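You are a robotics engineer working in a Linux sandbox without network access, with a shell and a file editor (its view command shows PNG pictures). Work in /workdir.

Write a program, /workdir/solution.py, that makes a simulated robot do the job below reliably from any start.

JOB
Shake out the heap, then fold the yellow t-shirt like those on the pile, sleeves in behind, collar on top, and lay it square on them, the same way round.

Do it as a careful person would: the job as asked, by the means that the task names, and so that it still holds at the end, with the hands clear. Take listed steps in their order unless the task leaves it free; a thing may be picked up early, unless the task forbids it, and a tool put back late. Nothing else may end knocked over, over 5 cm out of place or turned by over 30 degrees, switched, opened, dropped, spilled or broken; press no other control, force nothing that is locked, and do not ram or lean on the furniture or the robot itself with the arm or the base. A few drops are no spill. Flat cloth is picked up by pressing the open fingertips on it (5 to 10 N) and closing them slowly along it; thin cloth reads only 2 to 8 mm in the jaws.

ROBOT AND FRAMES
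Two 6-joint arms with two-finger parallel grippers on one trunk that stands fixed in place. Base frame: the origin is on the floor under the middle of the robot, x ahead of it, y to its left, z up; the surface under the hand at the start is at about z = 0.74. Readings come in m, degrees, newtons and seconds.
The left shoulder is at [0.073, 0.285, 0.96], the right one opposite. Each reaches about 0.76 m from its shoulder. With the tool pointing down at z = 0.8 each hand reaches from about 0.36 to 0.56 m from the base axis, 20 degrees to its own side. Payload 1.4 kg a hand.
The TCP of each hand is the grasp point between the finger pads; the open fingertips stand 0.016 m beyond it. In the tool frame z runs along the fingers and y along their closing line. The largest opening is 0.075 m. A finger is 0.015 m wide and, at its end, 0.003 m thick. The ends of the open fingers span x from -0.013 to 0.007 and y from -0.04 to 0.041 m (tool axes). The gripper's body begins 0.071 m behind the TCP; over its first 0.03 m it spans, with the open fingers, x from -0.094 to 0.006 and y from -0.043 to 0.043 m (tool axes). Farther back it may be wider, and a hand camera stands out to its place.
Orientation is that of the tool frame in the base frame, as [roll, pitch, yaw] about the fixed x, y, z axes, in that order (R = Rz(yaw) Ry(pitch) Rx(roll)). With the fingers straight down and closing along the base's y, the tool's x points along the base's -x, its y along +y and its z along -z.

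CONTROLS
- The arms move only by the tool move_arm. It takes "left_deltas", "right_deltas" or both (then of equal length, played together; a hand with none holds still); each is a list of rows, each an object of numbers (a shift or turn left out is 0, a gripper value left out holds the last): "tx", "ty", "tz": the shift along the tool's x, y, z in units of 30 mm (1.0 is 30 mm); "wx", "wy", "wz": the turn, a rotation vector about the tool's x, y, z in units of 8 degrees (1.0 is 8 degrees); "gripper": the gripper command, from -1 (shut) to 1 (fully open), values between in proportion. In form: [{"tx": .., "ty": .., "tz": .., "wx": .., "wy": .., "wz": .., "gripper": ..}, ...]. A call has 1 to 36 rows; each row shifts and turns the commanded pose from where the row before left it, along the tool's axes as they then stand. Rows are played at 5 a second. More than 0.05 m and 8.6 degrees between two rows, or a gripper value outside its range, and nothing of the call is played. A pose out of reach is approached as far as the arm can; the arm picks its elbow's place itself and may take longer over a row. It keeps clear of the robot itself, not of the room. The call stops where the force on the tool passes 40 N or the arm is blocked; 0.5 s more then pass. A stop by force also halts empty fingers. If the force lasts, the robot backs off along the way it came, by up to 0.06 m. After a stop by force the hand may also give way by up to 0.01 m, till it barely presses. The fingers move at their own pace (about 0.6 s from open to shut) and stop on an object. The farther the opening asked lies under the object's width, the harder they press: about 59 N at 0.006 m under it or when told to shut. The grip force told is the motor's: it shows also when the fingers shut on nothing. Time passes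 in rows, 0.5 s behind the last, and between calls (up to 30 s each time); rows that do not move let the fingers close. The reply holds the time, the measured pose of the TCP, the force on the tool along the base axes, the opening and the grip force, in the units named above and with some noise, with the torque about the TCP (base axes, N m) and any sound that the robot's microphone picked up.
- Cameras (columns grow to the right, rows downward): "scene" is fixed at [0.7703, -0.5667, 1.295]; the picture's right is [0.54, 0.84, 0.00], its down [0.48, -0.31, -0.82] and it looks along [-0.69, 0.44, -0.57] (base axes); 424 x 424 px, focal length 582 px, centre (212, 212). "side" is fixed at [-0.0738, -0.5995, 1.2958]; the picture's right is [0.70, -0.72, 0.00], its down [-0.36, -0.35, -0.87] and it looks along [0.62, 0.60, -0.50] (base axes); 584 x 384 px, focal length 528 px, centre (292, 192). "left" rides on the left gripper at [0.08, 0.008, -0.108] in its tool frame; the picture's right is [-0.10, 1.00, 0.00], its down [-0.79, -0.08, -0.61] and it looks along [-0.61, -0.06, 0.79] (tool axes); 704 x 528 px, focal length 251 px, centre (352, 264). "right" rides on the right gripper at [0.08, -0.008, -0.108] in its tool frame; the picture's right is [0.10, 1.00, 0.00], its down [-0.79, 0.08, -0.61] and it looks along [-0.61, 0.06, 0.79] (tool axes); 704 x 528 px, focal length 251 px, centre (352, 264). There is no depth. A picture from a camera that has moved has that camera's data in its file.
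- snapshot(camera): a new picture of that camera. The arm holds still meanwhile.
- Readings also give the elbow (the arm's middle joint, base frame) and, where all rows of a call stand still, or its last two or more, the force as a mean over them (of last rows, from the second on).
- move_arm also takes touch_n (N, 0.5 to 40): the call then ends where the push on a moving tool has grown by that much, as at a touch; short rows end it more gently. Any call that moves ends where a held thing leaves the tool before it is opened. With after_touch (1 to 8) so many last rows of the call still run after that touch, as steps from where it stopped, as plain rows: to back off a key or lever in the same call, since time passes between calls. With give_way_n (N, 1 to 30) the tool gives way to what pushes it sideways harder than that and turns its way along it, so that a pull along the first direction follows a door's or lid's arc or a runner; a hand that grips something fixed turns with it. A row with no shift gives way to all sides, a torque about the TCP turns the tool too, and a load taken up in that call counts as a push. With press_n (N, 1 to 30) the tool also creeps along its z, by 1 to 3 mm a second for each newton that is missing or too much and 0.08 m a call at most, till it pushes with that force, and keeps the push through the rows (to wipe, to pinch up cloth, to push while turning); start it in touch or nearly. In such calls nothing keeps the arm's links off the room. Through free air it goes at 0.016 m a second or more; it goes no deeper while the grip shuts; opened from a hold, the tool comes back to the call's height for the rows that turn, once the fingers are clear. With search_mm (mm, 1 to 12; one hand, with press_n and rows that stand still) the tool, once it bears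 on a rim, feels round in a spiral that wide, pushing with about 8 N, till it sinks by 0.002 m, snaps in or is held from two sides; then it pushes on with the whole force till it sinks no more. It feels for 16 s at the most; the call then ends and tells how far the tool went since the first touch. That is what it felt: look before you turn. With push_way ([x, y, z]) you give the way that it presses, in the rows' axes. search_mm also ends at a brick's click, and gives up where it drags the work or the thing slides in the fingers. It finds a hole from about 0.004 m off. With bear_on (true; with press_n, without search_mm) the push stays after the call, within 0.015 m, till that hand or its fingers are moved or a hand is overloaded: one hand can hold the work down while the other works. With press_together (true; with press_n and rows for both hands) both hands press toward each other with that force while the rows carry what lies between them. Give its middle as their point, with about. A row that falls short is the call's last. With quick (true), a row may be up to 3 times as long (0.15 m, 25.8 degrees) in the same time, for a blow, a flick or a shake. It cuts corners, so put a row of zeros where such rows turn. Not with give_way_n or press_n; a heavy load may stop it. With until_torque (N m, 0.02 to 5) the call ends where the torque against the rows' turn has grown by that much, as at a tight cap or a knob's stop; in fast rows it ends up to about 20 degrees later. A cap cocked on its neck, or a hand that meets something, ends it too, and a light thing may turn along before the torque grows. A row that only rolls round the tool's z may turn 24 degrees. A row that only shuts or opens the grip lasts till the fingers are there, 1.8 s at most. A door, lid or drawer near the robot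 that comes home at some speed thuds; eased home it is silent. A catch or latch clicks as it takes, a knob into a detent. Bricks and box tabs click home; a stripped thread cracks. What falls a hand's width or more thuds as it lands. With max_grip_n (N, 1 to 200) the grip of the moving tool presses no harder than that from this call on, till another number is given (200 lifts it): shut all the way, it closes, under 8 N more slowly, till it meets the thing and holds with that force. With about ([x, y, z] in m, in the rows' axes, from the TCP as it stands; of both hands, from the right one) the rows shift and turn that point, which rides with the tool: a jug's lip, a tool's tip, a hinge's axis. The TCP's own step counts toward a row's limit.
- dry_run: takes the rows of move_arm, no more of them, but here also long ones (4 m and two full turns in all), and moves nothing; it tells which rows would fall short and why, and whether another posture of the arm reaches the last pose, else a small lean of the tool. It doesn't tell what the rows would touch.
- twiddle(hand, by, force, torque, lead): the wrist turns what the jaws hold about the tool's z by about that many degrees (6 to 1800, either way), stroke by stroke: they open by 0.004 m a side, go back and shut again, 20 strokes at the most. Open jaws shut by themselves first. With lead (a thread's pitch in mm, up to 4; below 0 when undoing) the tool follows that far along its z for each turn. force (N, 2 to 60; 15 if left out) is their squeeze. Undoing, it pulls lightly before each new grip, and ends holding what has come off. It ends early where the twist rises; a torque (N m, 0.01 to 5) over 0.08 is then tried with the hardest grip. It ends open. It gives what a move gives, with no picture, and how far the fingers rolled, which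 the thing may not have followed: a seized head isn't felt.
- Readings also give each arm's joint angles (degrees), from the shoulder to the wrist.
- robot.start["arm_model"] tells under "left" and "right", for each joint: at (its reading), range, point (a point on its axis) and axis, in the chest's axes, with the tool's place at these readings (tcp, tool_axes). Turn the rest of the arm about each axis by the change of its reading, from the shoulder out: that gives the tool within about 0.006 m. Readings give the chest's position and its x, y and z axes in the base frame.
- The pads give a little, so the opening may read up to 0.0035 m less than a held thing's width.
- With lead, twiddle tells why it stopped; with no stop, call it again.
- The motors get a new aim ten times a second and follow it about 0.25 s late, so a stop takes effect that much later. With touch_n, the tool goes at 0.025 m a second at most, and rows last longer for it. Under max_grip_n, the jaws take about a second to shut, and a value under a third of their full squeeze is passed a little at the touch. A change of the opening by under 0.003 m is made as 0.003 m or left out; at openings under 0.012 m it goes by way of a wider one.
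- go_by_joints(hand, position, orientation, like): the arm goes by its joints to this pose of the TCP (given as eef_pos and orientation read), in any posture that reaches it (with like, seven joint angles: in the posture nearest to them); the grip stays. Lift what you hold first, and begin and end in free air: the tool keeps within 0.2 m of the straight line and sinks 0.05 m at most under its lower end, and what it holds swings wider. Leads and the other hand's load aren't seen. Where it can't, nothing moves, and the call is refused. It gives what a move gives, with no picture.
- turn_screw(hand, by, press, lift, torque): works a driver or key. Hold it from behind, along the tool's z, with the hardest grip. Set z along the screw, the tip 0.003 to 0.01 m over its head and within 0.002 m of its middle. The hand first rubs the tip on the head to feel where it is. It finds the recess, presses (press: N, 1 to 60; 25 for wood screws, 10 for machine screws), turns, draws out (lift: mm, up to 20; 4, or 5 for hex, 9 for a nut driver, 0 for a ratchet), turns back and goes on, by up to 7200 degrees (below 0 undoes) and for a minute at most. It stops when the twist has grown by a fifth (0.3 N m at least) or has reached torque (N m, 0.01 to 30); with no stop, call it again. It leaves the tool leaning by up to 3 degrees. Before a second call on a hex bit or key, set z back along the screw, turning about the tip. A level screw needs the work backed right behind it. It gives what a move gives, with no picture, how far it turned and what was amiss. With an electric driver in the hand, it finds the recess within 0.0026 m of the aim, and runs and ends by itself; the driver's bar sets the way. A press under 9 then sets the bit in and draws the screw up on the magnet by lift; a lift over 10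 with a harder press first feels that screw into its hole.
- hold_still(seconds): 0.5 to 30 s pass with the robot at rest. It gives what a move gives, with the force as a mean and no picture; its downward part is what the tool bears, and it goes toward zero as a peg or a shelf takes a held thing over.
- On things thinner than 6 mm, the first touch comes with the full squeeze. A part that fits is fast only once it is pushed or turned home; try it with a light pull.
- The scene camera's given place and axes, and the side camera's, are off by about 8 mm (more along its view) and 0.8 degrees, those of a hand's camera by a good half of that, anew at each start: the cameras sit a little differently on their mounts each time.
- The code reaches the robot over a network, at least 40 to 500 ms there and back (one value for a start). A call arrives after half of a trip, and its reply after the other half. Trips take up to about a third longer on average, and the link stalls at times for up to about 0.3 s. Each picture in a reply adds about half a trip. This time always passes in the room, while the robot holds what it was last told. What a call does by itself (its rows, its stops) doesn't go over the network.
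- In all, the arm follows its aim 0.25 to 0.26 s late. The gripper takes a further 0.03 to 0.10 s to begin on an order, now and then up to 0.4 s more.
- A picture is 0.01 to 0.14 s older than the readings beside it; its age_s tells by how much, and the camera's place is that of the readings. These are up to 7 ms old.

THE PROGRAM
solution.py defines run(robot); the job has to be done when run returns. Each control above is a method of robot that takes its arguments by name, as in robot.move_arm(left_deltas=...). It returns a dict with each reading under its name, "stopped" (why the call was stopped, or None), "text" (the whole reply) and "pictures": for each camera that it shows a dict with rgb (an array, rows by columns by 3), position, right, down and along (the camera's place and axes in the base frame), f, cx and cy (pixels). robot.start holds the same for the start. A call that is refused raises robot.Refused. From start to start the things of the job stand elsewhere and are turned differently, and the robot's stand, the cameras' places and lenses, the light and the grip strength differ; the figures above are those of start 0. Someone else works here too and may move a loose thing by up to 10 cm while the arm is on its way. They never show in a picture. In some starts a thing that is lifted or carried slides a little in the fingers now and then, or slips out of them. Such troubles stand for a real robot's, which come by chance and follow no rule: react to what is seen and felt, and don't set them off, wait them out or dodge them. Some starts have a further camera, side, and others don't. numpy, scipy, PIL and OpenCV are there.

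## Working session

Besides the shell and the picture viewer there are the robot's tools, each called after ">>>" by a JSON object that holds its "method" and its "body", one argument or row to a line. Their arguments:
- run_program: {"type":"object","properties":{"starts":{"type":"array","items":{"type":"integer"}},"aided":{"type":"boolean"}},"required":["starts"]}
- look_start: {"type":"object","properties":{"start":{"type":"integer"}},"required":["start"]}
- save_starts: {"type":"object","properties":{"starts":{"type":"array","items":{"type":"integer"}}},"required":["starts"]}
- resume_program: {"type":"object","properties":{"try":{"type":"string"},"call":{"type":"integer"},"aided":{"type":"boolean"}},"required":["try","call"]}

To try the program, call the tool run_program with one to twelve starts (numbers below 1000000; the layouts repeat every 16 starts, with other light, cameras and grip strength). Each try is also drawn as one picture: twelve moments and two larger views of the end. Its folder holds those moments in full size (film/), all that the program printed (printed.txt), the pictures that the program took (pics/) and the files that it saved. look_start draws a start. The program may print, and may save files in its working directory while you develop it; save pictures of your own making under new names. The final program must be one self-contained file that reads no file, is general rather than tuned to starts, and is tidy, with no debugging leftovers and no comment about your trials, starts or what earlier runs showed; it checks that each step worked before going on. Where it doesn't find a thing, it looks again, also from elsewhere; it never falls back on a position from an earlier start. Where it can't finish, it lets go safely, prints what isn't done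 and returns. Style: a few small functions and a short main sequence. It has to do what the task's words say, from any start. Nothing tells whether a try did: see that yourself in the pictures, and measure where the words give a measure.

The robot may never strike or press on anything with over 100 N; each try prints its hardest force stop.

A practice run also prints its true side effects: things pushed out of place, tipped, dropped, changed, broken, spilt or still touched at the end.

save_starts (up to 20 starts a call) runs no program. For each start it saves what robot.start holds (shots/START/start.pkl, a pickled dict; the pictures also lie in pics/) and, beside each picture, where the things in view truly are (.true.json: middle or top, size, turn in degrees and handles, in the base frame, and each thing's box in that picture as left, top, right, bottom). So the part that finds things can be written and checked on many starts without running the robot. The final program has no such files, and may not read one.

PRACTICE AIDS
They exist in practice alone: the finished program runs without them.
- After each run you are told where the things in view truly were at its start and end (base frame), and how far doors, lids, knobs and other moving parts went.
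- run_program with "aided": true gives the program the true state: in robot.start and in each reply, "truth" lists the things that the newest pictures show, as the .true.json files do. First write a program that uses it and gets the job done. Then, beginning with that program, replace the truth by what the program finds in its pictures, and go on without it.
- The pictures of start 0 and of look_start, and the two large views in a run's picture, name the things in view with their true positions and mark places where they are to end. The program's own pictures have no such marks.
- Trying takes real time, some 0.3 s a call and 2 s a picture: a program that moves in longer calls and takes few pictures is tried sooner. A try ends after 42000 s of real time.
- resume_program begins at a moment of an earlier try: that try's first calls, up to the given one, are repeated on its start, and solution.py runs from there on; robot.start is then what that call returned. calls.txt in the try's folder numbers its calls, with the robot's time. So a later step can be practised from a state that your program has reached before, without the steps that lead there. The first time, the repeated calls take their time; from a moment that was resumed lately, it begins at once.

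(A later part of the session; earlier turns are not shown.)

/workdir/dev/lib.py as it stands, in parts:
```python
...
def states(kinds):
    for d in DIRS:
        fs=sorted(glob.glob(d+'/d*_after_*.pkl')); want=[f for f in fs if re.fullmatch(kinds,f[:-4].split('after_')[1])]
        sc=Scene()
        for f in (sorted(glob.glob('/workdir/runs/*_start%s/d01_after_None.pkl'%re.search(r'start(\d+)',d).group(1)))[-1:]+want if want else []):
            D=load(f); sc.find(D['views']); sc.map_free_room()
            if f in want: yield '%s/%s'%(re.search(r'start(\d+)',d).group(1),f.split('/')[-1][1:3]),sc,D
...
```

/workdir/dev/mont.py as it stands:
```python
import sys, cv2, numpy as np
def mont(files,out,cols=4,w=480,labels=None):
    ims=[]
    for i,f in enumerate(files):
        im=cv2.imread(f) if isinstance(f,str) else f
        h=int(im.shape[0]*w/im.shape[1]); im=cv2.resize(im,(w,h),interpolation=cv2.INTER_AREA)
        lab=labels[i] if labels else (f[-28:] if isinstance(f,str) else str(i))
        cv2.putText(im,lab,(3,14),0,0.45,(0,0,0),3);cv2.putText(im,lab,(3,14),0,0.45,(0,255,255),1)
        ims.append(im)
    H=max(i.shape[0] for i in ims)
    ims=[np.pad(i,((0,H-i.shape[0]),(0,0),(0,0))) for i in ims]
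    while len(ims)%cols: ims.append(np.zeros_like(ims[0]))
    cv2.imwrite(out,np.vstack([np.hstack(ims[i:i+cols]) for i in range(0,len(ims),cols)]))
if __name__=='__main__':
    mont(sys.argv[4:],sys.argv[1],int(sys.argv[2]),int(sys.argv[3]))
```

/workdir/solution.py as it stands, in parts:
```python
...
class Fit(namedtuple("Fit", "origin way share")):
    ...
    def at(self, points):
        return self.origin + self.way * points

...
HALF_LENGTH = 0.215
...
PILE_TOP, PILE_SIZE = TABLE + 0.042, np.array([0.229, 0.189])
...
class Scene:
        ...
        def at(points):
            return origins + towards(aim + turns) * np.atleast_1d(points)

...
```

>>> {"method": "run_program", "body": {
  "starts": [100,101,102,103,104,105,106,107,108,109,110,111],
  "aided": false
}}

```text
start 100: the program ran to its end; ended at 1229 s after 496 calls; force stops 0; side effects: none; picture: runs/060_start100/film.png
truly, at the start (base frame, m): yellow t-shirt middle [0.362, -0.358, 0.774], its own corners (two of the hem, then the upper outer ends) [[0.318, -0.351, 0.741], [0.368, -0.331, 0.742], [0.478, -0.348, 0.741], [0.322, -0.416, 0.741]], the middle of its top edge [0.392, -0.358, 0.796], 18% lying open; folded pink t-shirt middle [0.341, 0.037, 0.771], turned -106.0 degrees; folded blue t-shirt middle [0.351, 0.037, 0.75], turned -109.0 degrees
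truly, at the end (base frame, m): yellow t-shirt middle [0.327, 0.042, 0.796], its own corners (two of the hem, then the upper outer ends) [[0.424, 0.058, 0.791], [0.408, -0.01, 0.786], [0.381, 0.044, 0.791], [0.361, -0.015, 0.807]], the middle of its top edge [0.432, 0.001, 0.783], 27% lying open; folded pink t-shirt middle [0.341, 0.037, 0.771], turned -106.0 degrees; folded blue t-shirt middle [0.351, 0.037, 0.75], turned -109.0 degrees

start 101: the program ran to its end; ended at 1258 s after 545 calls; force stops 0; side effects: none; picture: runs/060_start101/film.png
truly, at the start (base frame, m): yellow t-shirt middle [0.312, -0.308, 0.774], its own corners (two of the hem, then the upper outer ends) [[0.268, -0.301, 0.741], [0.318, -0.281, 0.742], [0.428, -0.299, 0.741], [0.272, -0.366, 0.741]], the middle of its top edge [0.342, -0.309, 0.796], 18% lying open; folded pink t-shirt middle [0.381, 0.074, 0.771], turned -94.0 degrees; folded blue t-shirt middle [0.391, 0.073, 0.75], turned -96.0 degrees; mini blender base middle [0.539, -0.553, 0.782], turned -90.0 degrees
truly, at the end (base frame, m): yellow t-shirt middle [0.369, 0.074, 0.794], its own corners (two of the hem, then the upper outer ends) [[0.455, 0.122, 0.787], [0.447, 0.048, 0.784], [0.425, 0.112, 0.792], [0.421, 0.032, 0.8]], the middle of its top edge [0.482, 0.063, 0.783], 27% lying open; folded pink t-shirt middle [0.381, 0.074, 0.771], turned -94.0 degrees; folded blue t-shirt middle [0.391, 0.073, 0.75], turned -96.0 degrees; leaflet middle [0.724, -0.038, 0.873], turned -90.0 degrees

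start 102: the program ran to its end; ended at 372 s after 147 calls; force stops 0; side effects: none; picture: runs/060_start102/film.png
truly, at the start (base frame, m): yellow t-shirt middle [0.366, -0.305, 0.772], its own corners (two of the hem, then the upper outer ends) [[0.37, -0.384, 0.741], [0.362, -0.312, 0.741], [0.464, -0.255, 0.741], [0.289, -0.36, 0.741]], the middle of its top edge [0.388, -0.221, 0.745], 21% lying open; folded pink t-shirt middle [0.34, 0.098, 0.771], turned -97.0 degrees; folded blue t-shirt middle [0.35, 0.094, 0.75], turned -100.0 degrees
truly, at the end (base frame, m): yellow t-shirt middle [0.329, 0.098, 0.795], its own corners (two of the hem, then the upper outer ends) [[0.44, 0.131, 0.784], [0.419, 0.042, 0.786], [0.388, 0.14, 0.791], [0.354, 0.049, 0.797]], the middle of its top edge [0.437, 0.086, 0.783], 25% lying open; folded pink t-shirt middle [0.34, 0.098, 0.771], turned -97.0 degrees; folded blue t-shirt middle [0.35, 0.094, 0.75], turned -100.0 degrees

start 103: the program ran to its end; ended at 328 s after 144 calls; force stops 0; side effects: none; picture: runs/060_start103/film.png
truly, at the start (base frame, m): yellow t-shirt middle [0.334, -0.311, 0.772], its own corners (two of the hem, then the upper outer ends) [[0.33, -0.232, 0.741], [0.338, -0.304, 0.741], [0.236, -0.36, 0.741], [0.411, -0.256, 0.741]], the middle of its top edge [0.312, -0.395, 0.745], 20% lying open; folded pink t-shirt middle [0.296, 0.096, 0.771], turned -79.0 degrees; folded blue t-shirt middle [0.306, 0.108, 0.75], turned -81.0 degrees; mini blender base middle [0.539, -0.553, 0.782], turned -90.0 degrees
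truly, at the end (base frame, m): yellow t-shirt middle [0.28, 0.109, 0.795], its own corners (two of the hem, then the upper outer ends) [[0.374, 0.167, 0.788], [0.387, 0.106, 0.786], [0.274, 0.162, 0.8], [0.324, 0.084, 0.795]], the middle of its top edge [0.388, 0.128, 0.784], 25% lying open; folded pink t-shirt middle [0.294, 0.099, 0.771], turned -80.0 degrees; folded blue t-shirt middle [0.306, 0.108, 0.75], turned -81.0 degrees

start 104: the program ran to its end; ended at 444 s after 170 calls; force stops 0; side effects: none; picture: runs/060_start104/film.png
truly, at the start (base frame, m): yellow t-shirt middle [0.338, -0.308, 0.774], its own corners (two of the hem, then the upper outer ends) [[0.382, -0.315, 0.741], [0.332, -0.335, 0.742], [0.222, -0.317, 0.741], [0.378, -0.25, 0.741]], the middle of its top edge [0.308, -0.307, 0.796], 18% lying open; folded pink t-shirt middle [0.312, 0.086, 0.771], turned -96.0 degrees; folded blue t-shirt middle [0.322, 0.083, 0.75], turned -99.0 degrees; mini blender base middle [0.539, -0.553, 0.782], turned -90.0 degrees
truly, at the end (base frame, m): yellow t-shirt middle [0.297, 0.098, 0.795], its own corners (two of the hem, then the upper outer ends) [[0.392, 0.12, 0.801], [0.397, 0.054, 0.79], [0.33, 0.161, 0.791], [0.316, 0.057, 0.8]], the middle of its top edge [0.404, 0.078, 0.789], 25% lying open; folded pink t-shirt middle [0.312, 0.086, 0.771], turned -96.0 degrees; folded blue t-shirt middle [0.322, 0.083, 0.75], turned -99.0 degrees

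start 105: the program ran to its end; ended at 540 s after 230 calls; force stops 0; side effects: none; picture: runs/060_start105/film.png
truly, at the start (base frame, m): yellow t-shirt middle [0.334, -0.211, 0.772], its own corners (two of the hem, then the upper outer ends) [[0.33, -0.132, 0.741], [0.338, -0.204, 0.741], [0.236, -0.26, 0.741], [0.411, -0.156, 0.741]], the middle of its top edge [0.312, -0.295, 0.745], 20% lying open; folded pink t-shirt middle [0.382, 0.174, 0.771], turned -65.0 degrees; folded blue t-shirt middle [0.39, 0.18, 0.75], turned -68.0 degrees; mini blender base middle [0.539, -0.453, 0.782], turned -90.0 degrees; hair towel middle [0.502, -0.661, 0.761], its own corners [[0.578, -0.585, 0.743], [0.51, -0.642, 0.743], [0.363, -0.607, 0.778], [0.466, -0.784, 0.746]], 28% lying open; leaflet middle [0.724, -0.418, 0.873], turned -90.0 degrees
truly, at the end (base frame, m): yellow t-shirt middle [0.375, 0.168, 0.794], its own corners (two of the hem, then the upper outer ends) [[0.458, 0.242, 0.789], [0.495, 0.179, 0.786], [0.363, 0.218, 0.791], [0.418, 0.153, 0.802]], the middle of its top edge [0.471, 0.213, 0.787], 25% lying open; folded pink t-shirt middle [0.382, 0.174, 0.771], turned -65.0 degrees; folded blue t-shirt middle [0.39, 0.18, 0.75], turned -68.0 degrees; mini blender base middle [0.539, -0.453, 0.782], turned -90.0 degrees

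start 106: the program ran to its end; ended at 929 s after 388 calls; force stops 0; side effects: none; picture: runs/060_start106/film.png
truly, at the start (base frame, m): yellow t-shirt middle [0.388, -0.258, 0.774], its own corners (two of the hem, then the upper outer ends) [[0.432, -0.265, 0.741], [0.382, -0.285, 0.742], [0.272, -0.267, 0.741], [0.428, -0.2, 0.741]], the middle of its top edge [0.358, -0.257, 0.796], 18% lying open; folded pink t-shirt middle [0.364, 0.12, 0.771], turned -58.0 degrees; folded blue t-shirt middle [0.37, 0.125, 0.75], turned -60.0 degrees; mini blender base middle [0.589, -0.503, 0.782], turned -90.0 degrees
truly, at the end (base frame, m): yellow t-shirt middle [0.356, 0.119, 0.794], its own corners (two of the hem, then the upper outer ends) [[0.411, 0.211, 0.8], [0.446, 0.146, 0.801], [0.382, 0.148, 0.786], [0.425, 0.123, 0.796]], the middle of its top edge [0.441, 0.185, 0.795], 26% lying open; folded pink t-shirt middle [0.365, 0.12, 0.771], turned -56.0 degrees; folded blue t-shirt middle [0.37, 0.125, 0.75], turned -59.0 degrees

start 107: the program ran to its end; ended at 386 s after 144 calls; force stops 0; side effects: none; picture: runs/060_start107/film.png
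truly, at the start (base frame, m): yellow t-shirt middle [0.366, -0.305, 0.772], its own corners (two of the hem, then the upper outer ends) [[0.37, -0.384, 0.741], [0.362, -0.312, 0.741], [0.464, -0.256, 0.741], [0.289, -0.36, 0.741]], the middle of its top edge [0.388, -0.221, 0.745], 21% lying open; folded pink t-shirt middle [0.358, 0.084, 0.771], turned -99.0 degrees; folded blue t-shirt middle [0.367, 0.081, 0.75], turned -102.0 degrees; mini blender base middle [0.589, -0.553, 0.782], turned -90.0 degrees
truly, at the end (base frame, m): yellow t-shirt middle [0.342, 0.094, 0.795], its own corners (two of the hem, then the upper outer ends) [[0.436, 0.096, 0.794], [0.427, 0.057, 0.79], [0.388, 0.123, 0.791], [0.379, 0.05, 0.797]], the middle of its top edge [0.442, 0.074, 0.784], 26% lying open; folded pink t-shirt middle [0.357, 0.084, 0.771], turned -99.0 degrees; folded blue t-shirt middle [0.367, 0.081, 0.75], turned -102.0 degrees

start 108: the program ran to its end; ended at 416 s after 156 calls; force stops 0; side effects: none; picture: runs/060_start108/film.png
truly, at the start (base frame, m): yellow t-shirt middle [0.334, -0.311, 0.772], its own corners (two of the hem, then the upper outer ends) [[0.33, -0.232, 0.741], [0.338, -0.304, 0.741], [0.236, -0.36, 0.741], [0.411, -0.256, 0.741]], the middle of its top edge [0.312, -0.395, 0.745], 20% lying open; folded pink t-shirt middle [0.32, 0.077, 0.771], turned -108.0 degrees; folded blue t-shirt middle [0.329, 0.079, 0.75], turned -111.0 degrees; mini blender base middle [0.539, -0.553, 0.782], turned -90.0 degrees
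truly, at the end (base frame, m): yellow t-shirt middle [0.307, 0.086, 0.796], its own corners (two of the hem, then the upper outer ends) [[0.415, 0.083, 0.786], [0.392, 0.032, 0.787], [0.342, 0.145, 0.793], [0.334, 0.039, 0.802]], the middle of its top edge [0.399, 0.045, 0.783], 24% lying open; folded pink t-shirt middle [0.32, 0.077, 0.771], turned -108.0 degrees; folded blue t-shirt middle [0.329, 0.079, 0.75], turned -111.0 degrees

start 109: the program ran to its end; ended at 448 s after 196 calls; force stops 0; side effects: none; picture: runs/060_start109/film.png
truly, at the start (base frame, m): yellow t-shirt middle [0.312, -0.208, 0.774], its own corners (two of the hem, then the upper outer ends) [[0.268, -0.201, 0.741], [0.318, -0.181, 0.742], [0.428, -0.199, 0.741], [0.272, -0.266, 0.741]], the middle of its top edge [0.342, -0.209, 0.796], 18% lying open; folded pink t-shirt middle [0.361, 0.183, 0.771], turned -85.0 degrees; folded blue t-shirt middle [0.373, 0.191, 0.75], turned -88.0 degrees; mini blender base middle [0.539, -0.453, 0.782], turned -90.0 degrees
truly, at the end (base frame, m): yellow t-shirt middle [0.357, 0.189, 0.796], its own corners (two of the hem, then the upper outer ends) [[0.459, 0.248, 0.787], [0.444, 0.161, 0.792], [0.389, 0.205, 0.789], [0.399, 0.153, 0.803]], the middle of its top edge [0.469, 0.194, 0.783], 27% lying open; folded pink t-shirt middle [0.361, 0.183, 0.771], turned -85.0 degrees; folded blue t-shirt middle [0.373, 0.191, 0.75], turned -88.0 degrees

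start 110: the program ran to its end; ended at 338 s after 144 calls; force stops 0; side effects: none; picture: runs/060_start110/film.png
truly, at the start (base frame, m): yellow t-shirt middle [0.366, -0.355, 0.772], its own corners (two of the hem, then the upper outer ends) [[0.37, -0.434, 0.741], [0.362, -0.362, 0.741], [0.464, -0.306, 0.741], [0.289, -0.41, 0.741]], the middle of its top edge [0.388, -0.271, 0.745], 21% lying open; folded pink t-shirt middle [0.361, 0.026, 0.771], turned -105.0 degrees; folded blue t-shirt middle [0.371, 0.026, 0.75], turned -108.0 degrees; mini blender base middle [0.589, -0.603, 0.782], turned -90.0 degrees
truly, at the end (base frame, m): yellow t-shirt middle [0.347, 0.027, 0.796], its own corners (two of the hem, then the upper outer ends) [[0.449, 0.046, 0.787], [0.429, -0.038, 0.783], [0.403, 0.044, 0.798], [0.374, -0.016, 0.81]], the middle of its top edge [0.451, 0.004, 0.783], 26% lying open; folded pink t-shirt middle [0.361, 0.026, 0.771], turned -105.0 degrees; folded blue t-shirt middle [0.371, 0.026, 0.75], turned -108.0 degrees

start 111: the program ran to its end; ended at 529 s after 216 calls; force stops 0; side effects: none; picture: runs/060_start111/film.png
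truly, at the start (base frame, m): yellow t-shirt middle [0.312, -0.308, 0.774], its own corners (two of the hem, then the upper outer ends) [[0.268, -0.301, 0.741], [0.318, -0.281, 0.742], [0.428, -0.299, 0.741], [0.272, -0.366, 0.741]], the middle of its top edge [0.342, -0.309, 0.796], 18% lying open; folded pink t-shirt middle [0.328, 0.091, 0.771], turned -103.0 degrees; folded blue t-shirt middle [0.338, 0.09, 0.75], turned -106.0 degrees; mini blender base middle [0.539, -0.553, 0.782], turned -90.0 degrees
truly, at the end (base frame, m): yellow t-shirt middle [0.325, 0.099, 0.795], its own corners (two of the hem, then the upper outer ends) [[0.429, 0.115, 0.786], [0.414, 0.038, 0.786], [0.375, 0.089, 0.787], [0.378, 0.051, 0.801]], the middle of its top edge [0.432, 0.078, 0.788], 26% lying open; folded pink t-shirt middle [0.328, 0.091, 0.771], turned -103.0 degrees; folded blue t-shirt middle [0.338, 0.09, 0.75], turned -106.0 degrees; leaflet middle [0.724, -0.038, 0.873], turned -90.0 degrees
```

>>> {"method": "save_starts", "body": {
  "starts": [100,101,102,103,104,105,106,107,108,109,110,111]
}}

```text
shots/100: start.pkl, pics/000_scene.true.json, pics/000_right.true.json, pics/000_left.true.json, pics/000_side.true.json
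shots/101: start.pkl, pics/000_scene.true.json, pics/000_right.true.json, pics/000_left.true.json, pics/000_side.true.json
shots/102: start.pkl, pics/000_scene.true.json, pics/000_right.true.json, pics/000_left.true.json, pics/000_side.true.json
shots/103: start.pkl, pics/000_scene.true.json, pics/000_right.true.json, pics/000_left.true.json, pics/000_side.true.json
shots/104: start.pkl, pics/000_scene.true.json, pics/000_right.true.json, pics/000_left.true.json, pics/000_side.true.json
shots/105: start.pkl, pics/000_scene.true.json, pics/000_right.true.json, pics/000_left.true.json, pics/000_side.true.json
shots/106: start.pkl, pics/000_scene.true.json, pics/000_right.true.json, pics/000_left.true.json, pics/000_side.true.json
shots/107: start.pkl, pics/000_scene.true.json, pics/000_right.true.json, pics/000_left.true.json, pics/000_side.true.json
shots/108: start.pkl, pics/000_scene.true.json, pics/000_right.true.json, pics/000_left.true.json, pics/000_side.true.json
shots/109: start.pkl, pics/000_scene.true.json, pics/000_right.true.json, pics/000_left.true.json, pics/000_side.true.json
shots/110: start.pkl, pics/000_scene.true.json, pics/000_right.true.json, pics/000_left.true.json, pics/000_side.true.json
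shots/111: start.pkl, pics/000_scene.true.json, pics/000_right.true.json, pics/000_left.true.json, pics/000_side.true.json
```

```bash
cd /workdir; wc -c runs/060_*/printed.txt; cd dev; cat finals.py; cat rebuild.py; timeout 560 python3 rebuild.py 060 2>&1 | tail -20
```

```text
0 runs/060_start100/printed.txt
0 runs/060_start101/printed.txt
0 runs/060_start102/printed.txt
0 runs/060_start103/printed.txt
0 runs/060_start104/printed.txt
0 runs/060_start105/printed.txt
0 runs/060_start106/printed.txt
0 runs/060_start107/printed.txt
0 runs/060_start108/printed.txt
0 runs/060_start109/printed.txt
0 runs/060_start110/printed.txt
0 runs/060_start111/printed.txt
0 total
from lib import *
ims=[];labs=[]
for name,sc,D in states('pat'):
    c=sc.pile.at(-0.108); ims+=[ortho(D['views'][2],[c.real,c.imag],.795,.17)]; labs+=[name]
mont(ims,'m2.png',6,320,labs)
"""rebuild.py RUN: dumps + log.txt for a final-build run, from its pictures (needs save_starts)."""
from lib import *
import json
NM={shake_out:'shake',spread_by_sleeves:'sleeves',lay_flat:'flat',fold_sides:'sides',fold_onto_pile:'pile',take_off_pile:'off'}
np.set_printoptions(precision=3,suppress=True,linewidth=170)
for d in DIRS:
    k=re.search(r'start(\d+)',d).group(1); st=pickle.load(open('/workdir/shots/%s/start.pkl'%k,'rb'))
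    for f in glob.glob(d+'/d[0-9]*.pkl'): os.remove(f)
    class R:
        start=st
        def snapshot(s,camera): return st
    rig=Rig(R()); [rig.snapshot(h) for h in HANDS]
    fs=sorted([f for f in glob.glob(d+'/pics/*.png') if '/000_' not in f],key=lambda f:int(os.path.basename(f).split('_')[0]))
    T=[l.split()[:2] for l in open(d+'/calls.txt') if 'snapshot' in l]; shots=[]
    for f in fs:
        h=f[:-4].split('_')[-1]; p=json.load(open(f[:-3]+'json')); p['rgb']=cv2.imread(f)[...,::-1].copy()
        A=Rotation.from_matrix(np.stack([p[x] for x in ('right','down','along')],1)).as_matrix()@rig.mount[h][1].T
        shots.append((h,joints_for(h,pose_of(h,p['position']-A@rig.mount[h][0],A)),p))
    n=fit_errors(rig,shots[:16]); L=open(d+'/log.txt','w'); i=16; sc=Scene(); done=[]; N=0; out=[]; last='None'
    def LOG(r,*a): print('%6s 0'%T[i][1],*a,file=L)
    import lib; lib.LOG=LOG
    def dump(tag,vs):
        global N; N+=1; name='d%02d_%s'%(N,tag); LOG(0,name,'call',T[i+len(vs)-1][0])
        pickle.dump(dict(views=[(cv2.imencode('.png',v.rgb)[1],)+tuple(v[1:]) for v in vs],truth=None,errors=rig.errors,mount=rig.mount),open(d+'/'+name+'.pkl','wb'))
    while i<len(shots):
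        h,q,_=shots[i]; z=tool_at(h,q)[0][2]
        if z<1.06:
            out.append(h[0]); LOG(0,'tip',h,os.path.basename(fs[i])); i+=1; continue
        vs=[rig.view(shots[i+j]) for j in (1,2,0)]
        if sc.find(vs):
            sc.map_free_room()
            if last=='pile': dump('after_pile',vs); last='pat'
            else:
                dump('after_'+last,vs); s=next_step(sc,done); last=NM[s[0]] if s else 'END'; out.append(' [%d@%s]%s '%(N,T[i][1].split('.')[0],last)); done+=[s[0]] if s else []
        i+=3
    print(k,n,''.join(out)); L.close()
100 1353  [1@23]shake lrlrlrlrlrll [2@234]sleeves  [3@281]flat  [4@328]sides  [5@375]shake  [6@426]pile  [8@530]off  [9@571]shake lrlrll [10@698]shake lrlrlrlrll [11@885]sleeves  [12@933]flat  [13@980]sleeves  [14@1027]flat  [15@1072]sides  [16@1119]pile  [18@1222]END 
101 1161  [1@22]shake  [2@51]shake lrlllrlrlrll [3@252]shake ll [4@327]sleeves  [5@374]flat  [6@420]sides  [7@466]pile  [9@552]off  [10@592]shake lrll [11@687]shake lllrllll [12@852]shake lrll [13@949]shake ll [14@1017]sleeves  [15@1064]flat  [16@1113]sides  [17@1165]pile  [19@1251]END 
102 1482  [1@30]shake ll [2@113]sleeves  [3@166]flat  [4@219]sides  [5@271]pile  [7@364]END 
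103 1150  [1@24]shake ll [2@94]sleeves  [3@143]flat  [4@191]sides  [5@237]pile  [7@320]END 
104 2034  [1@32]shake lrlrll [2@178]sleeves  [3@236]flat  [4@287]sides  [5@339]pile  [7@434]END 
105 976  [1@22]shake lrll [2@124]sleeves  [3@171]flat  [4@219]sleeves  [5@266]flat  [6@312]sleeves  [7@359]flat  [8@406]sides  [9@453]pile  [11@532]END 
106 1753  [1@25]shake lrlllrllll [2@222]shake lrlllllrlrll [3@462]shake lrlrll [4@590]shake ll [5@667]sleeves  [6@715]flat  [7@765]sides  [8@823]pile  [10@921]END 
107 1666  [1@35]shake ll [2@116]sleeves  [3@171]flat  [4@226]sides  [5@279]pile  [7@377]END 
108 1575  [1@35]shake lrll [2@146]sleeves  [3@203]flat  [4@257]sides  [5@309]pile  [7@407]END 
109 1161  [1@23]shake llll [2@125]sleeves  [3@169]flat  [4@215]sleeves  [5@263]flat  [6@309]sides  [7@355]pile  [9@440]END 
110 1742  [1@23]shake ll [2@96]sleeves  [3@148]flat  [4@197]sides  [5@245]pile  [7@330]END 
111 1256  [1@22]shake ll [2@90]sleeves  [3@143]flat  [4@189]sleeves  [5@233]flat  [6@278]sleeves  [7@327]flat  [8@373]sides  [9@421]pile  [11@522]END 
```

```bash
cd /workdir/dev; sed -i "s/mont(ims,'m2.png',6,320,labs)/mont(ims,'m2.png',5,390,labs)/" finals.py; python3 finals.py 060; for d in ../runs/060_*; do echo ${d##*start} $(grep 'pile stray' $d/log.txt | tail -1 | cut -c1-160); done
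```

```text
100 1222.3 0 pile stray 0.014 uncovered 0.0000 out 0.006 -0.008182931931109501 [-0.014 -0.005 0.003 -0.003]
101 1251.5 0 pile stray 0.009 uncovered 0.0000 out 0.006 -0.003750074791145741 [-0.001 -0.001 0.006 0.006]
102 364.2 0 pile stray 0.012 uncovered 0.0000 out 0.006 0.005674074207249063 [-0.003 -0.009 -0.001 -0.003]
103 320.9 0 pile stray 0.012 uncovered 0.0011 out 0.008 0.0023803967638557555 [-0.003 0.008 -0.002 -0.012]
104 434.9 0 pile stray 0.009 uncovered 0.0001 out 0.009 -0.002893337169080453 [-0.004 0.001 0. -0.009]
105 532.9 0 pile stray 0.011 uncovered 0.0000 out 0.008 0.0010427817566107218 [-0.006 -0.006 -0.004 -0.004]
106 921.9 0 pile stray 0.015 uncovered 0.0000 out 0.007 0.003681303645001053 [-0.003 0.013 -0.003 -0.009]
107 377.2 0 pile stray 0.016 uncovered 0.0001 out 0.006 8.806012180087315e-05 [-0.016 0.005 0.005 -0.01 ]
108 407.5 0 pile stray 0.016 uncovered 0.0003 out 0.010 -0.009965221626742096 [-0.008 -0.006 -0.001 -0.01 ]
109 440.6 0 pile stray 0.009 uncovered 0.0000 out 0.006 -0.004134414838309168 [ 0.002 0.003 -0.009 -0. ]
110 330.9 0 pile stray 0.013 uncovered 0.0000 out 0.007 0.00359560158999839 [-0.013 -0.002 0.004 0.008]
111 522.4 0 pile stray 0.013 uncovered 0.0001 out 0.006 0.006328870710208149 [ 0.006 0.011 0.004 -0.004]
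```

View /workdir/dev/m2.png

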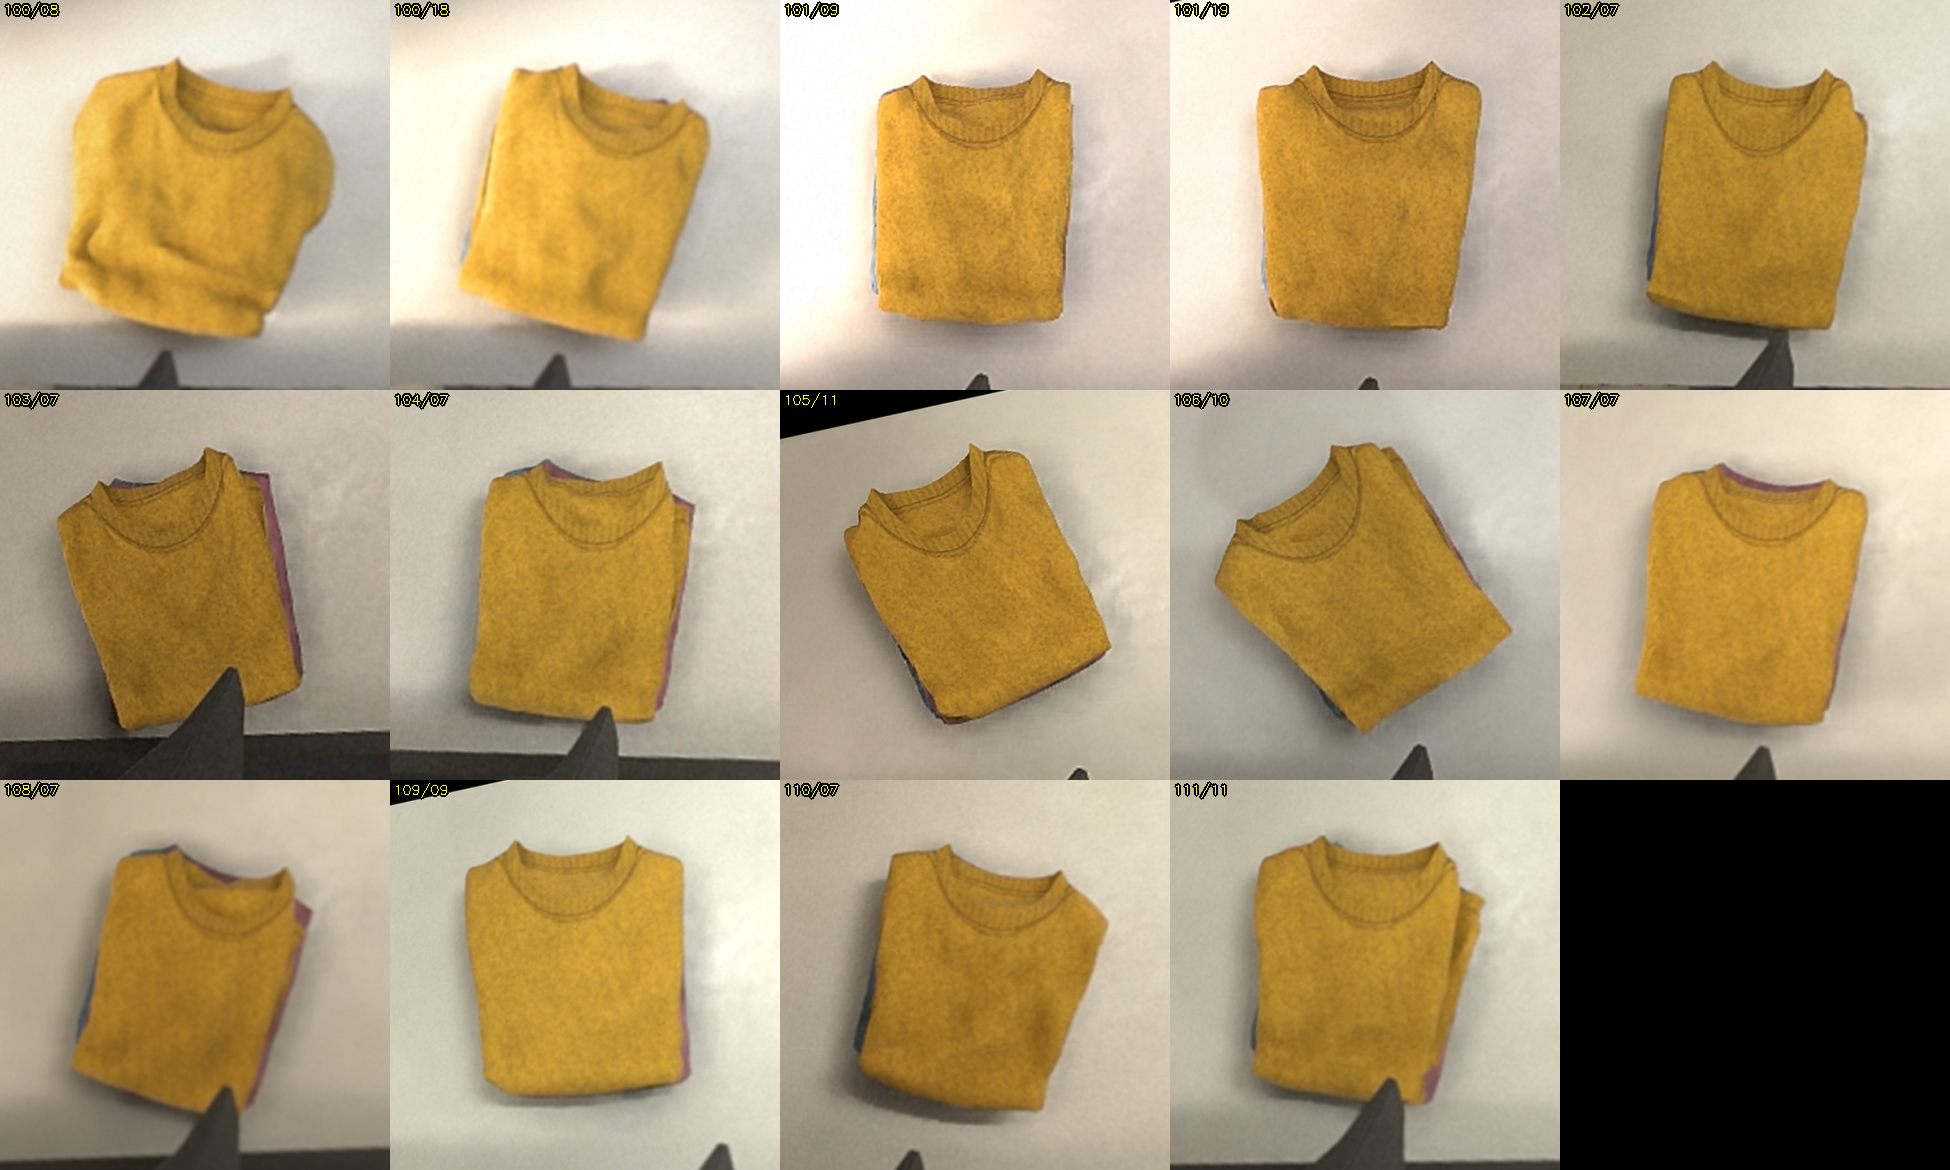

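```bash
cd /workdir/dev; cat > t15.py <<'E'
"""finals in the pile's axes with a 1 cm scale and the pile's box"""
from lib import *
ims=[];labs=[]
for name,sc,D in states('pat'):
    if name[:3] not in ('111','104','103','102','106','110'): continue
    n=600; r=.15; A,B=np.meshgrid(np.linspace(r,-r,n),np.linspace(r,-r,n),indexing='ij'); W=sc.pile.at(-HALF_LENGTH/2+A+1j*B); v=D['views'][2]
    P=(np.dstack([W.real,W.imag,0*A+.795])-v.place)@v.axes
    im=cv2.remap(v.rgb,np.float32(v.f*P[...,:2]/P[...,2:]+v.centre),None,cv2.INTER_CUBIC)[...,::-1].copy()
    h,w=(PILE_SIZE/2*2000).astype(int); cv2.rectangle(im,(300-w,300-h),(300+w,300+h),(255,0,0),1)
    for x in range(0,600,20): cv2.line(im,(x,146),(x,154),(0,0,0),1)
    ims.append(im); labs.append(name)
mont(ims,'m1.png',3,600,labs)
E
python3 t15.py 060; cd ..; grep -E 'stray' runs/060_start101/log.txt | grep pile; grep -A3 -E 'd0[456]_after' runs/060_start100/log.txt | cut -c1-150; awk '$2>370 && $2<430' runs/060_start100/calls.txt | tr '\n' ';'; echo; awk '$2>20 && $2<55' runs/060_start101/calls.txt | tr '\n' ';'; cmp solution.py dev/solution_060.py && cmp solution.py runs/060_start111/solution.py && echo same; grep -n '#' solution.py | cut -c1-170
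```

```text
 552.3 0 pile stray 0.020 uncovered 0.0000 out 0.006 -0.0001779829008923395 [-0.009 -0.011 -0.001 -0.009]
1251.5 0 pile stray 0.009 uncovered 0.0000 out 0.006 -0.003750074791145741 [-0.001 -0.001  0.006  0.006]
 328.8 0 d04_after_flat call 158
 328.8 0 area 0.126 whole 0.83 -4 near 0.85 0 far 0.42 1 top 0.64 -9 other 0.72 11 stray 0.194
 328.8 0 neckline [0.073 0.05  0.058]
 375.6 0 d05_after_sides call 176
 375.6 0 area 0.118 whole 0.74 -4 near 0.72 0 far 0.38 -5 top 0.64 -9 other 0.72 11 stray 0.215
 375.6 0 neckline [0.077 0.053 0.056]
 426.0 0 d06_after_shake call 192
 426.0 0 area 0.069 whole 0.40 8 near 0.51 1 far 0.75 0 top 0.48 -94 other 0.49 31 stray 0.015
 494.9 0 d07_after_pile call 206
 530.5 0 d08_after_pat call 223
171 370.1 s move_arm;172 375.6 s move_arm;173 375.6 s snapshot;174 375.7 s snapshot;175 382.6 s move_arm;176 382.7 s snapshot;177 389.7 s move_arm;178 390.4 s move_arm;179 404.5 s move_arm;180 405.4 s move_arm;181 408.2 s move_arm;182 409.0 s move_arm;183 409.8 s move_arm;184 410.6 s move_arm;185 414.3 s move_arm;186 418.0 s move_arm;187 420.3 s move_arm;188 426.0 s move_arm;189 426.0 s snapshot;190 426.1 s snapshot;
24 22.2 s move_arm;25 22.3 s snapshot;26 22.4 s snapshot;27 29.2 s move_arm;28 29.3 s snapshot;29 32.6 s move_arm;30 38.1 s move_arm;31 38.9 s move_arm;32 42.2 s move_arm;33 43.0 s move_arm;34 44.5 s move_arm;35 45.7 s move_arm;36 51.3 s move_arm;37 51.3 s snapshot;38 51.4 s snapshot;same
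19:# ---------------------------------------------------------------- the arms
20:# A pose is [x, y, z, tilt, side, roll]: the point between the fingertips, the outward tilt
21:# of the hand in the plane of its arm, and the angles of the last two joints.
114:        self.errors = {hand: np.zeros(12) for hand in HANDS}   # joint zeros, camera shift, camera turn
227:# ---------------------------------------------------------------- self-calibration
310:# ---------------------------------------------------------------- seeing
311:# Places on the table are complex numbers x + iy. Pictures are redrawn as maps of the table top,
312:# whose rows run along x and whose columns run along y.
429:# ---------------------------------------------------------------- the shirt's pattern
430:# From between the collar's tips; real parts point away from the hem, imaginary parts to the left.
474:# ---------------------------------------------------------------- the table and what is on it
504:        self.collar_drift = -0.007   # how far to the left the collar is expected to swing in the last fold
583:# ---------------------------------------------------------------- postures
584:# Each arm is covered with balls (x, y, z, radius) in the axes of its upper arm, forearm, wrist and tool.
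682:# ---------------------------------------------------------------- handling cloth
735:    except Empty:   # loose folds that settle between the closing fingers can end the call early
860:# ---------------------------------------------------------------- the steps of the job
861:# Each step is told how often it has just failed, and then pinches at a somewhat different place.
1062:# ---------------------------------------------------------------- choosing the next step
1064:PATIENCE, TIME_NEEDED = 3000, {take_off_pile: 1100, shake_out: 400}   # seconds for the whole job, and from these steps on
1134:    # Hung from the sleeve that is on the right when its front is up, the shirt comes to lie front up.
```

View /workdir/dev/m1.png

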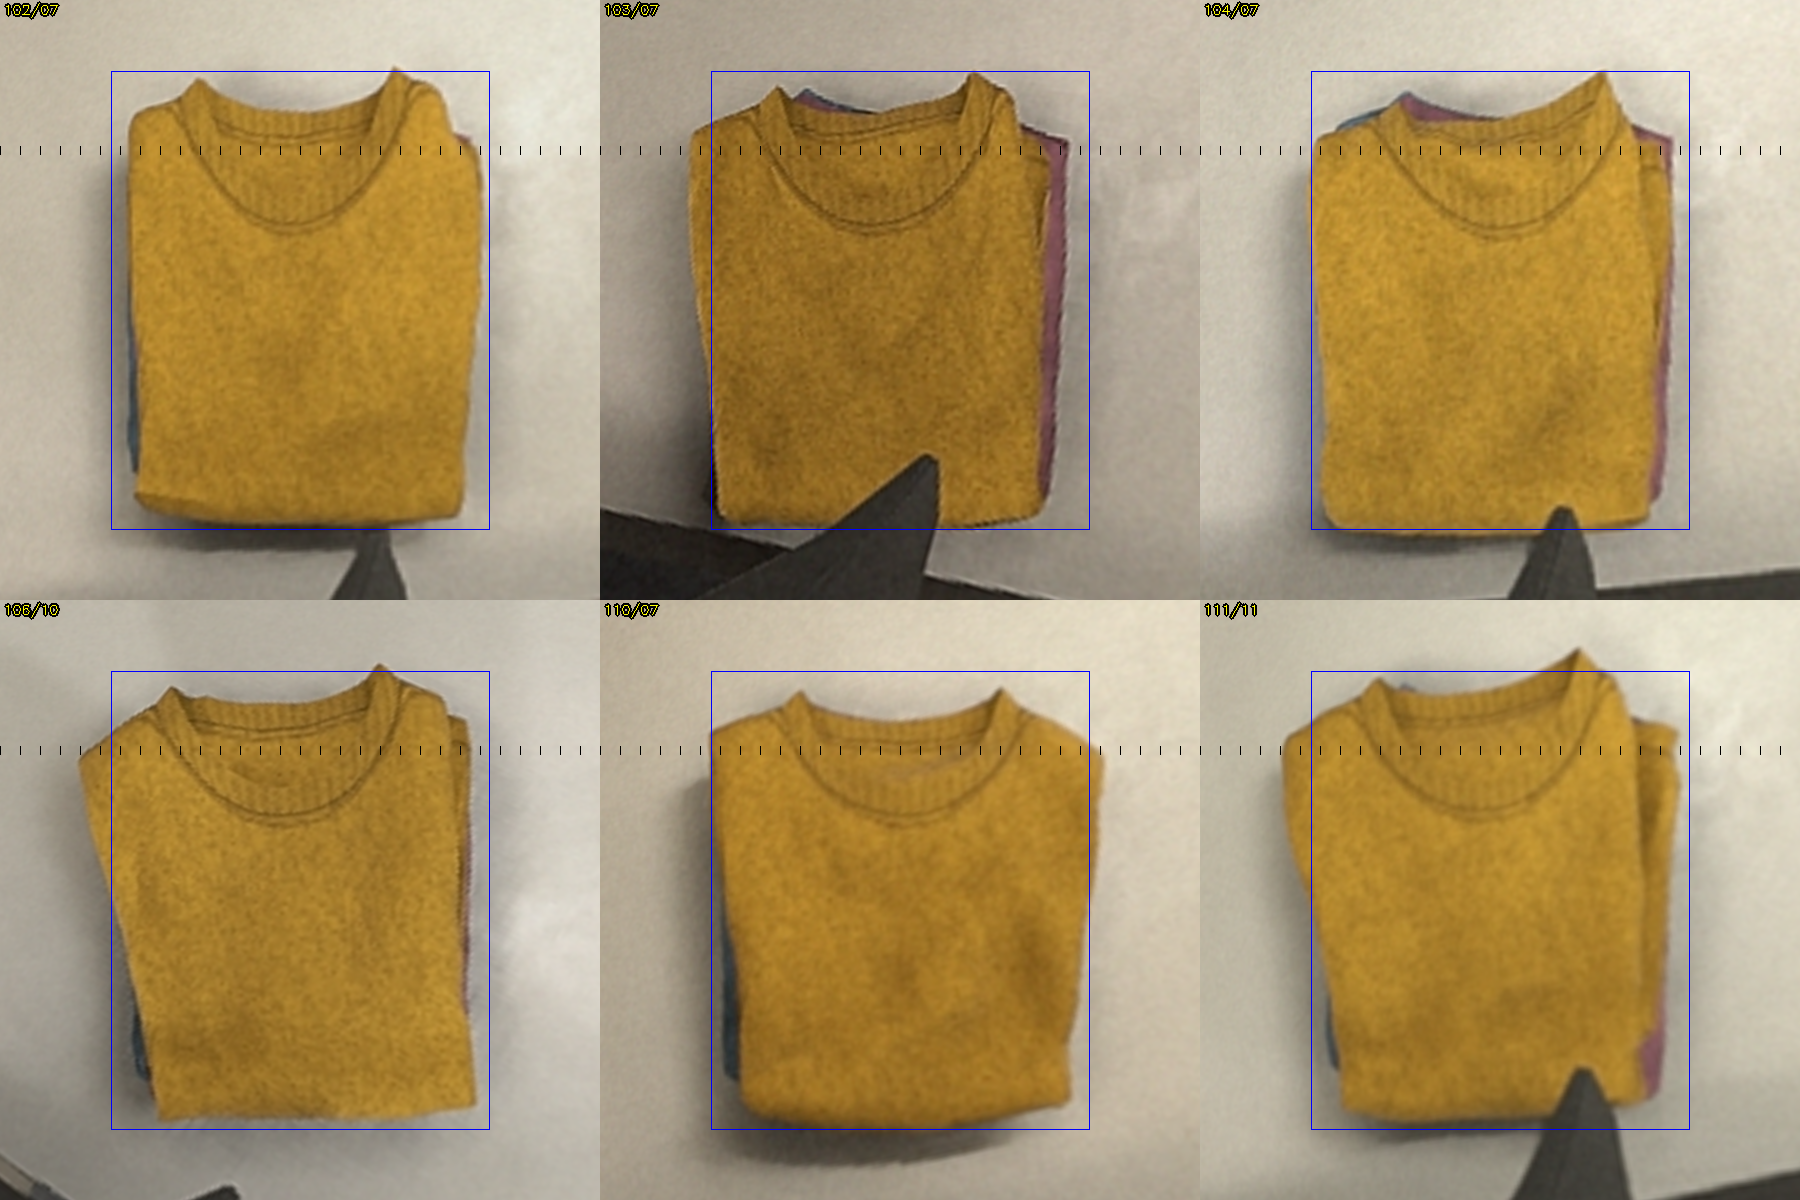

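View /workdir/runs/060_start111/film.png

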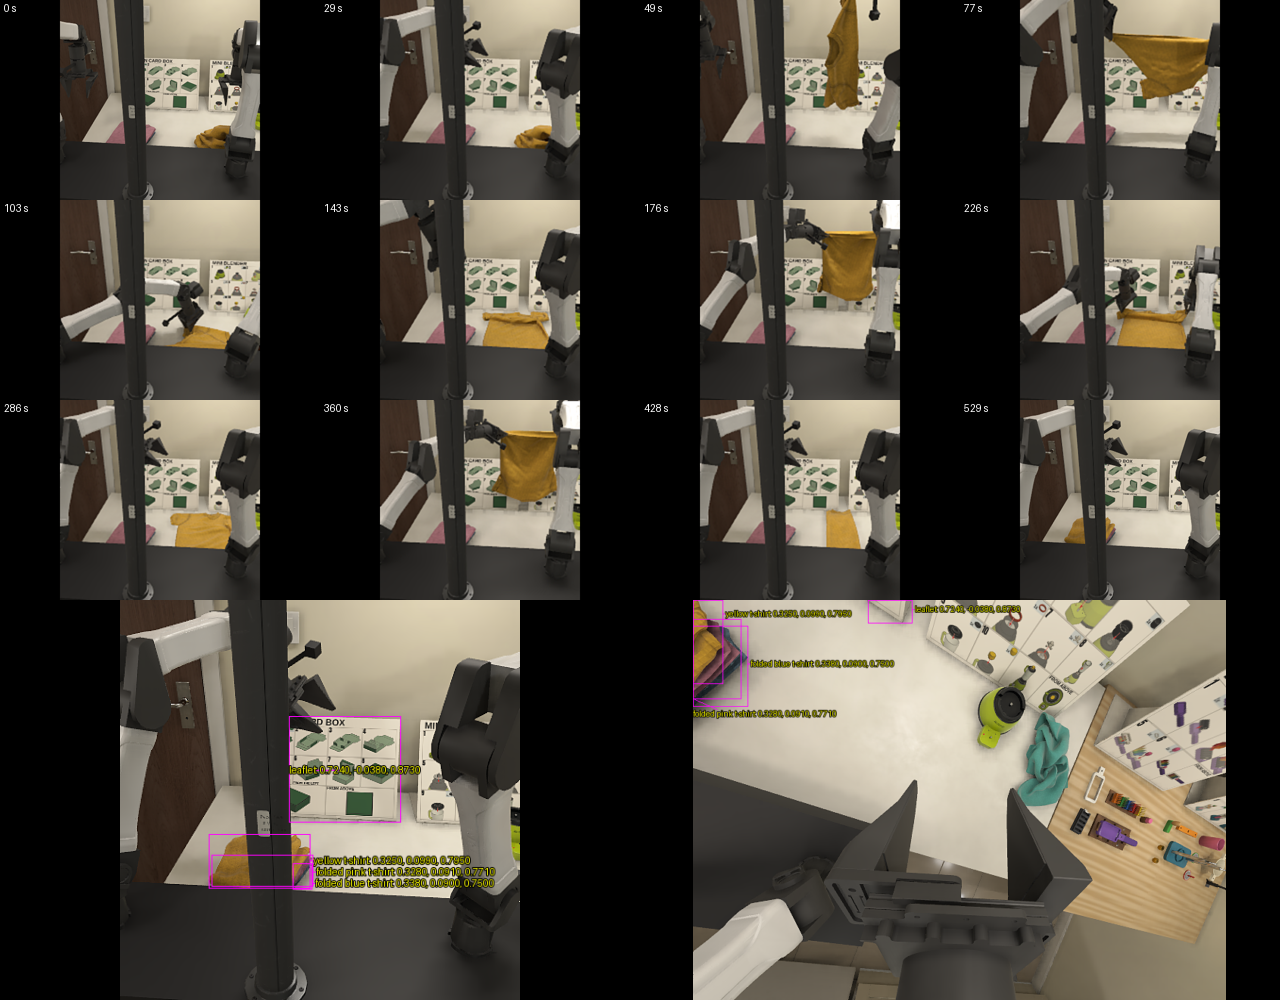

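```bash
cd /workdir; for d in runs/060_*; do echo ${d##*start} $(grep go_by_joints $d/calls.txt | awk 'NR%2{printf "%s ", $2}'); done; awk '$2>333 && $2<376' runs/060_start100/calls.txt | tr '\n' ';'; echo; cmp solution.py dev/solution_060.py && echo final-in-place
```

```text
100
101
102
103
104 367.1
105 476.2
106
107
108
109
110
111
157 335.9 s move_arm;158 335.9 s snapshot;159 343.5 s move_arm;160 344.4 s move_arm;161 347.1 s move_arm;162 347.9 s move_arm;163 352.9 s move_arm;164 353.8 s move_arm;165 354.6 s move_arm;166 355.6 s move_arm;167 356.3 s move_arm;168 359.1 s move_arm;169 361.7 s move_arm;170 367.8 s move_arm;171 370.1 s move_arm;172 375.6 s move_arm;173 375.6 s snapshot;174 375.7 s snapshot;
final-in-place
```

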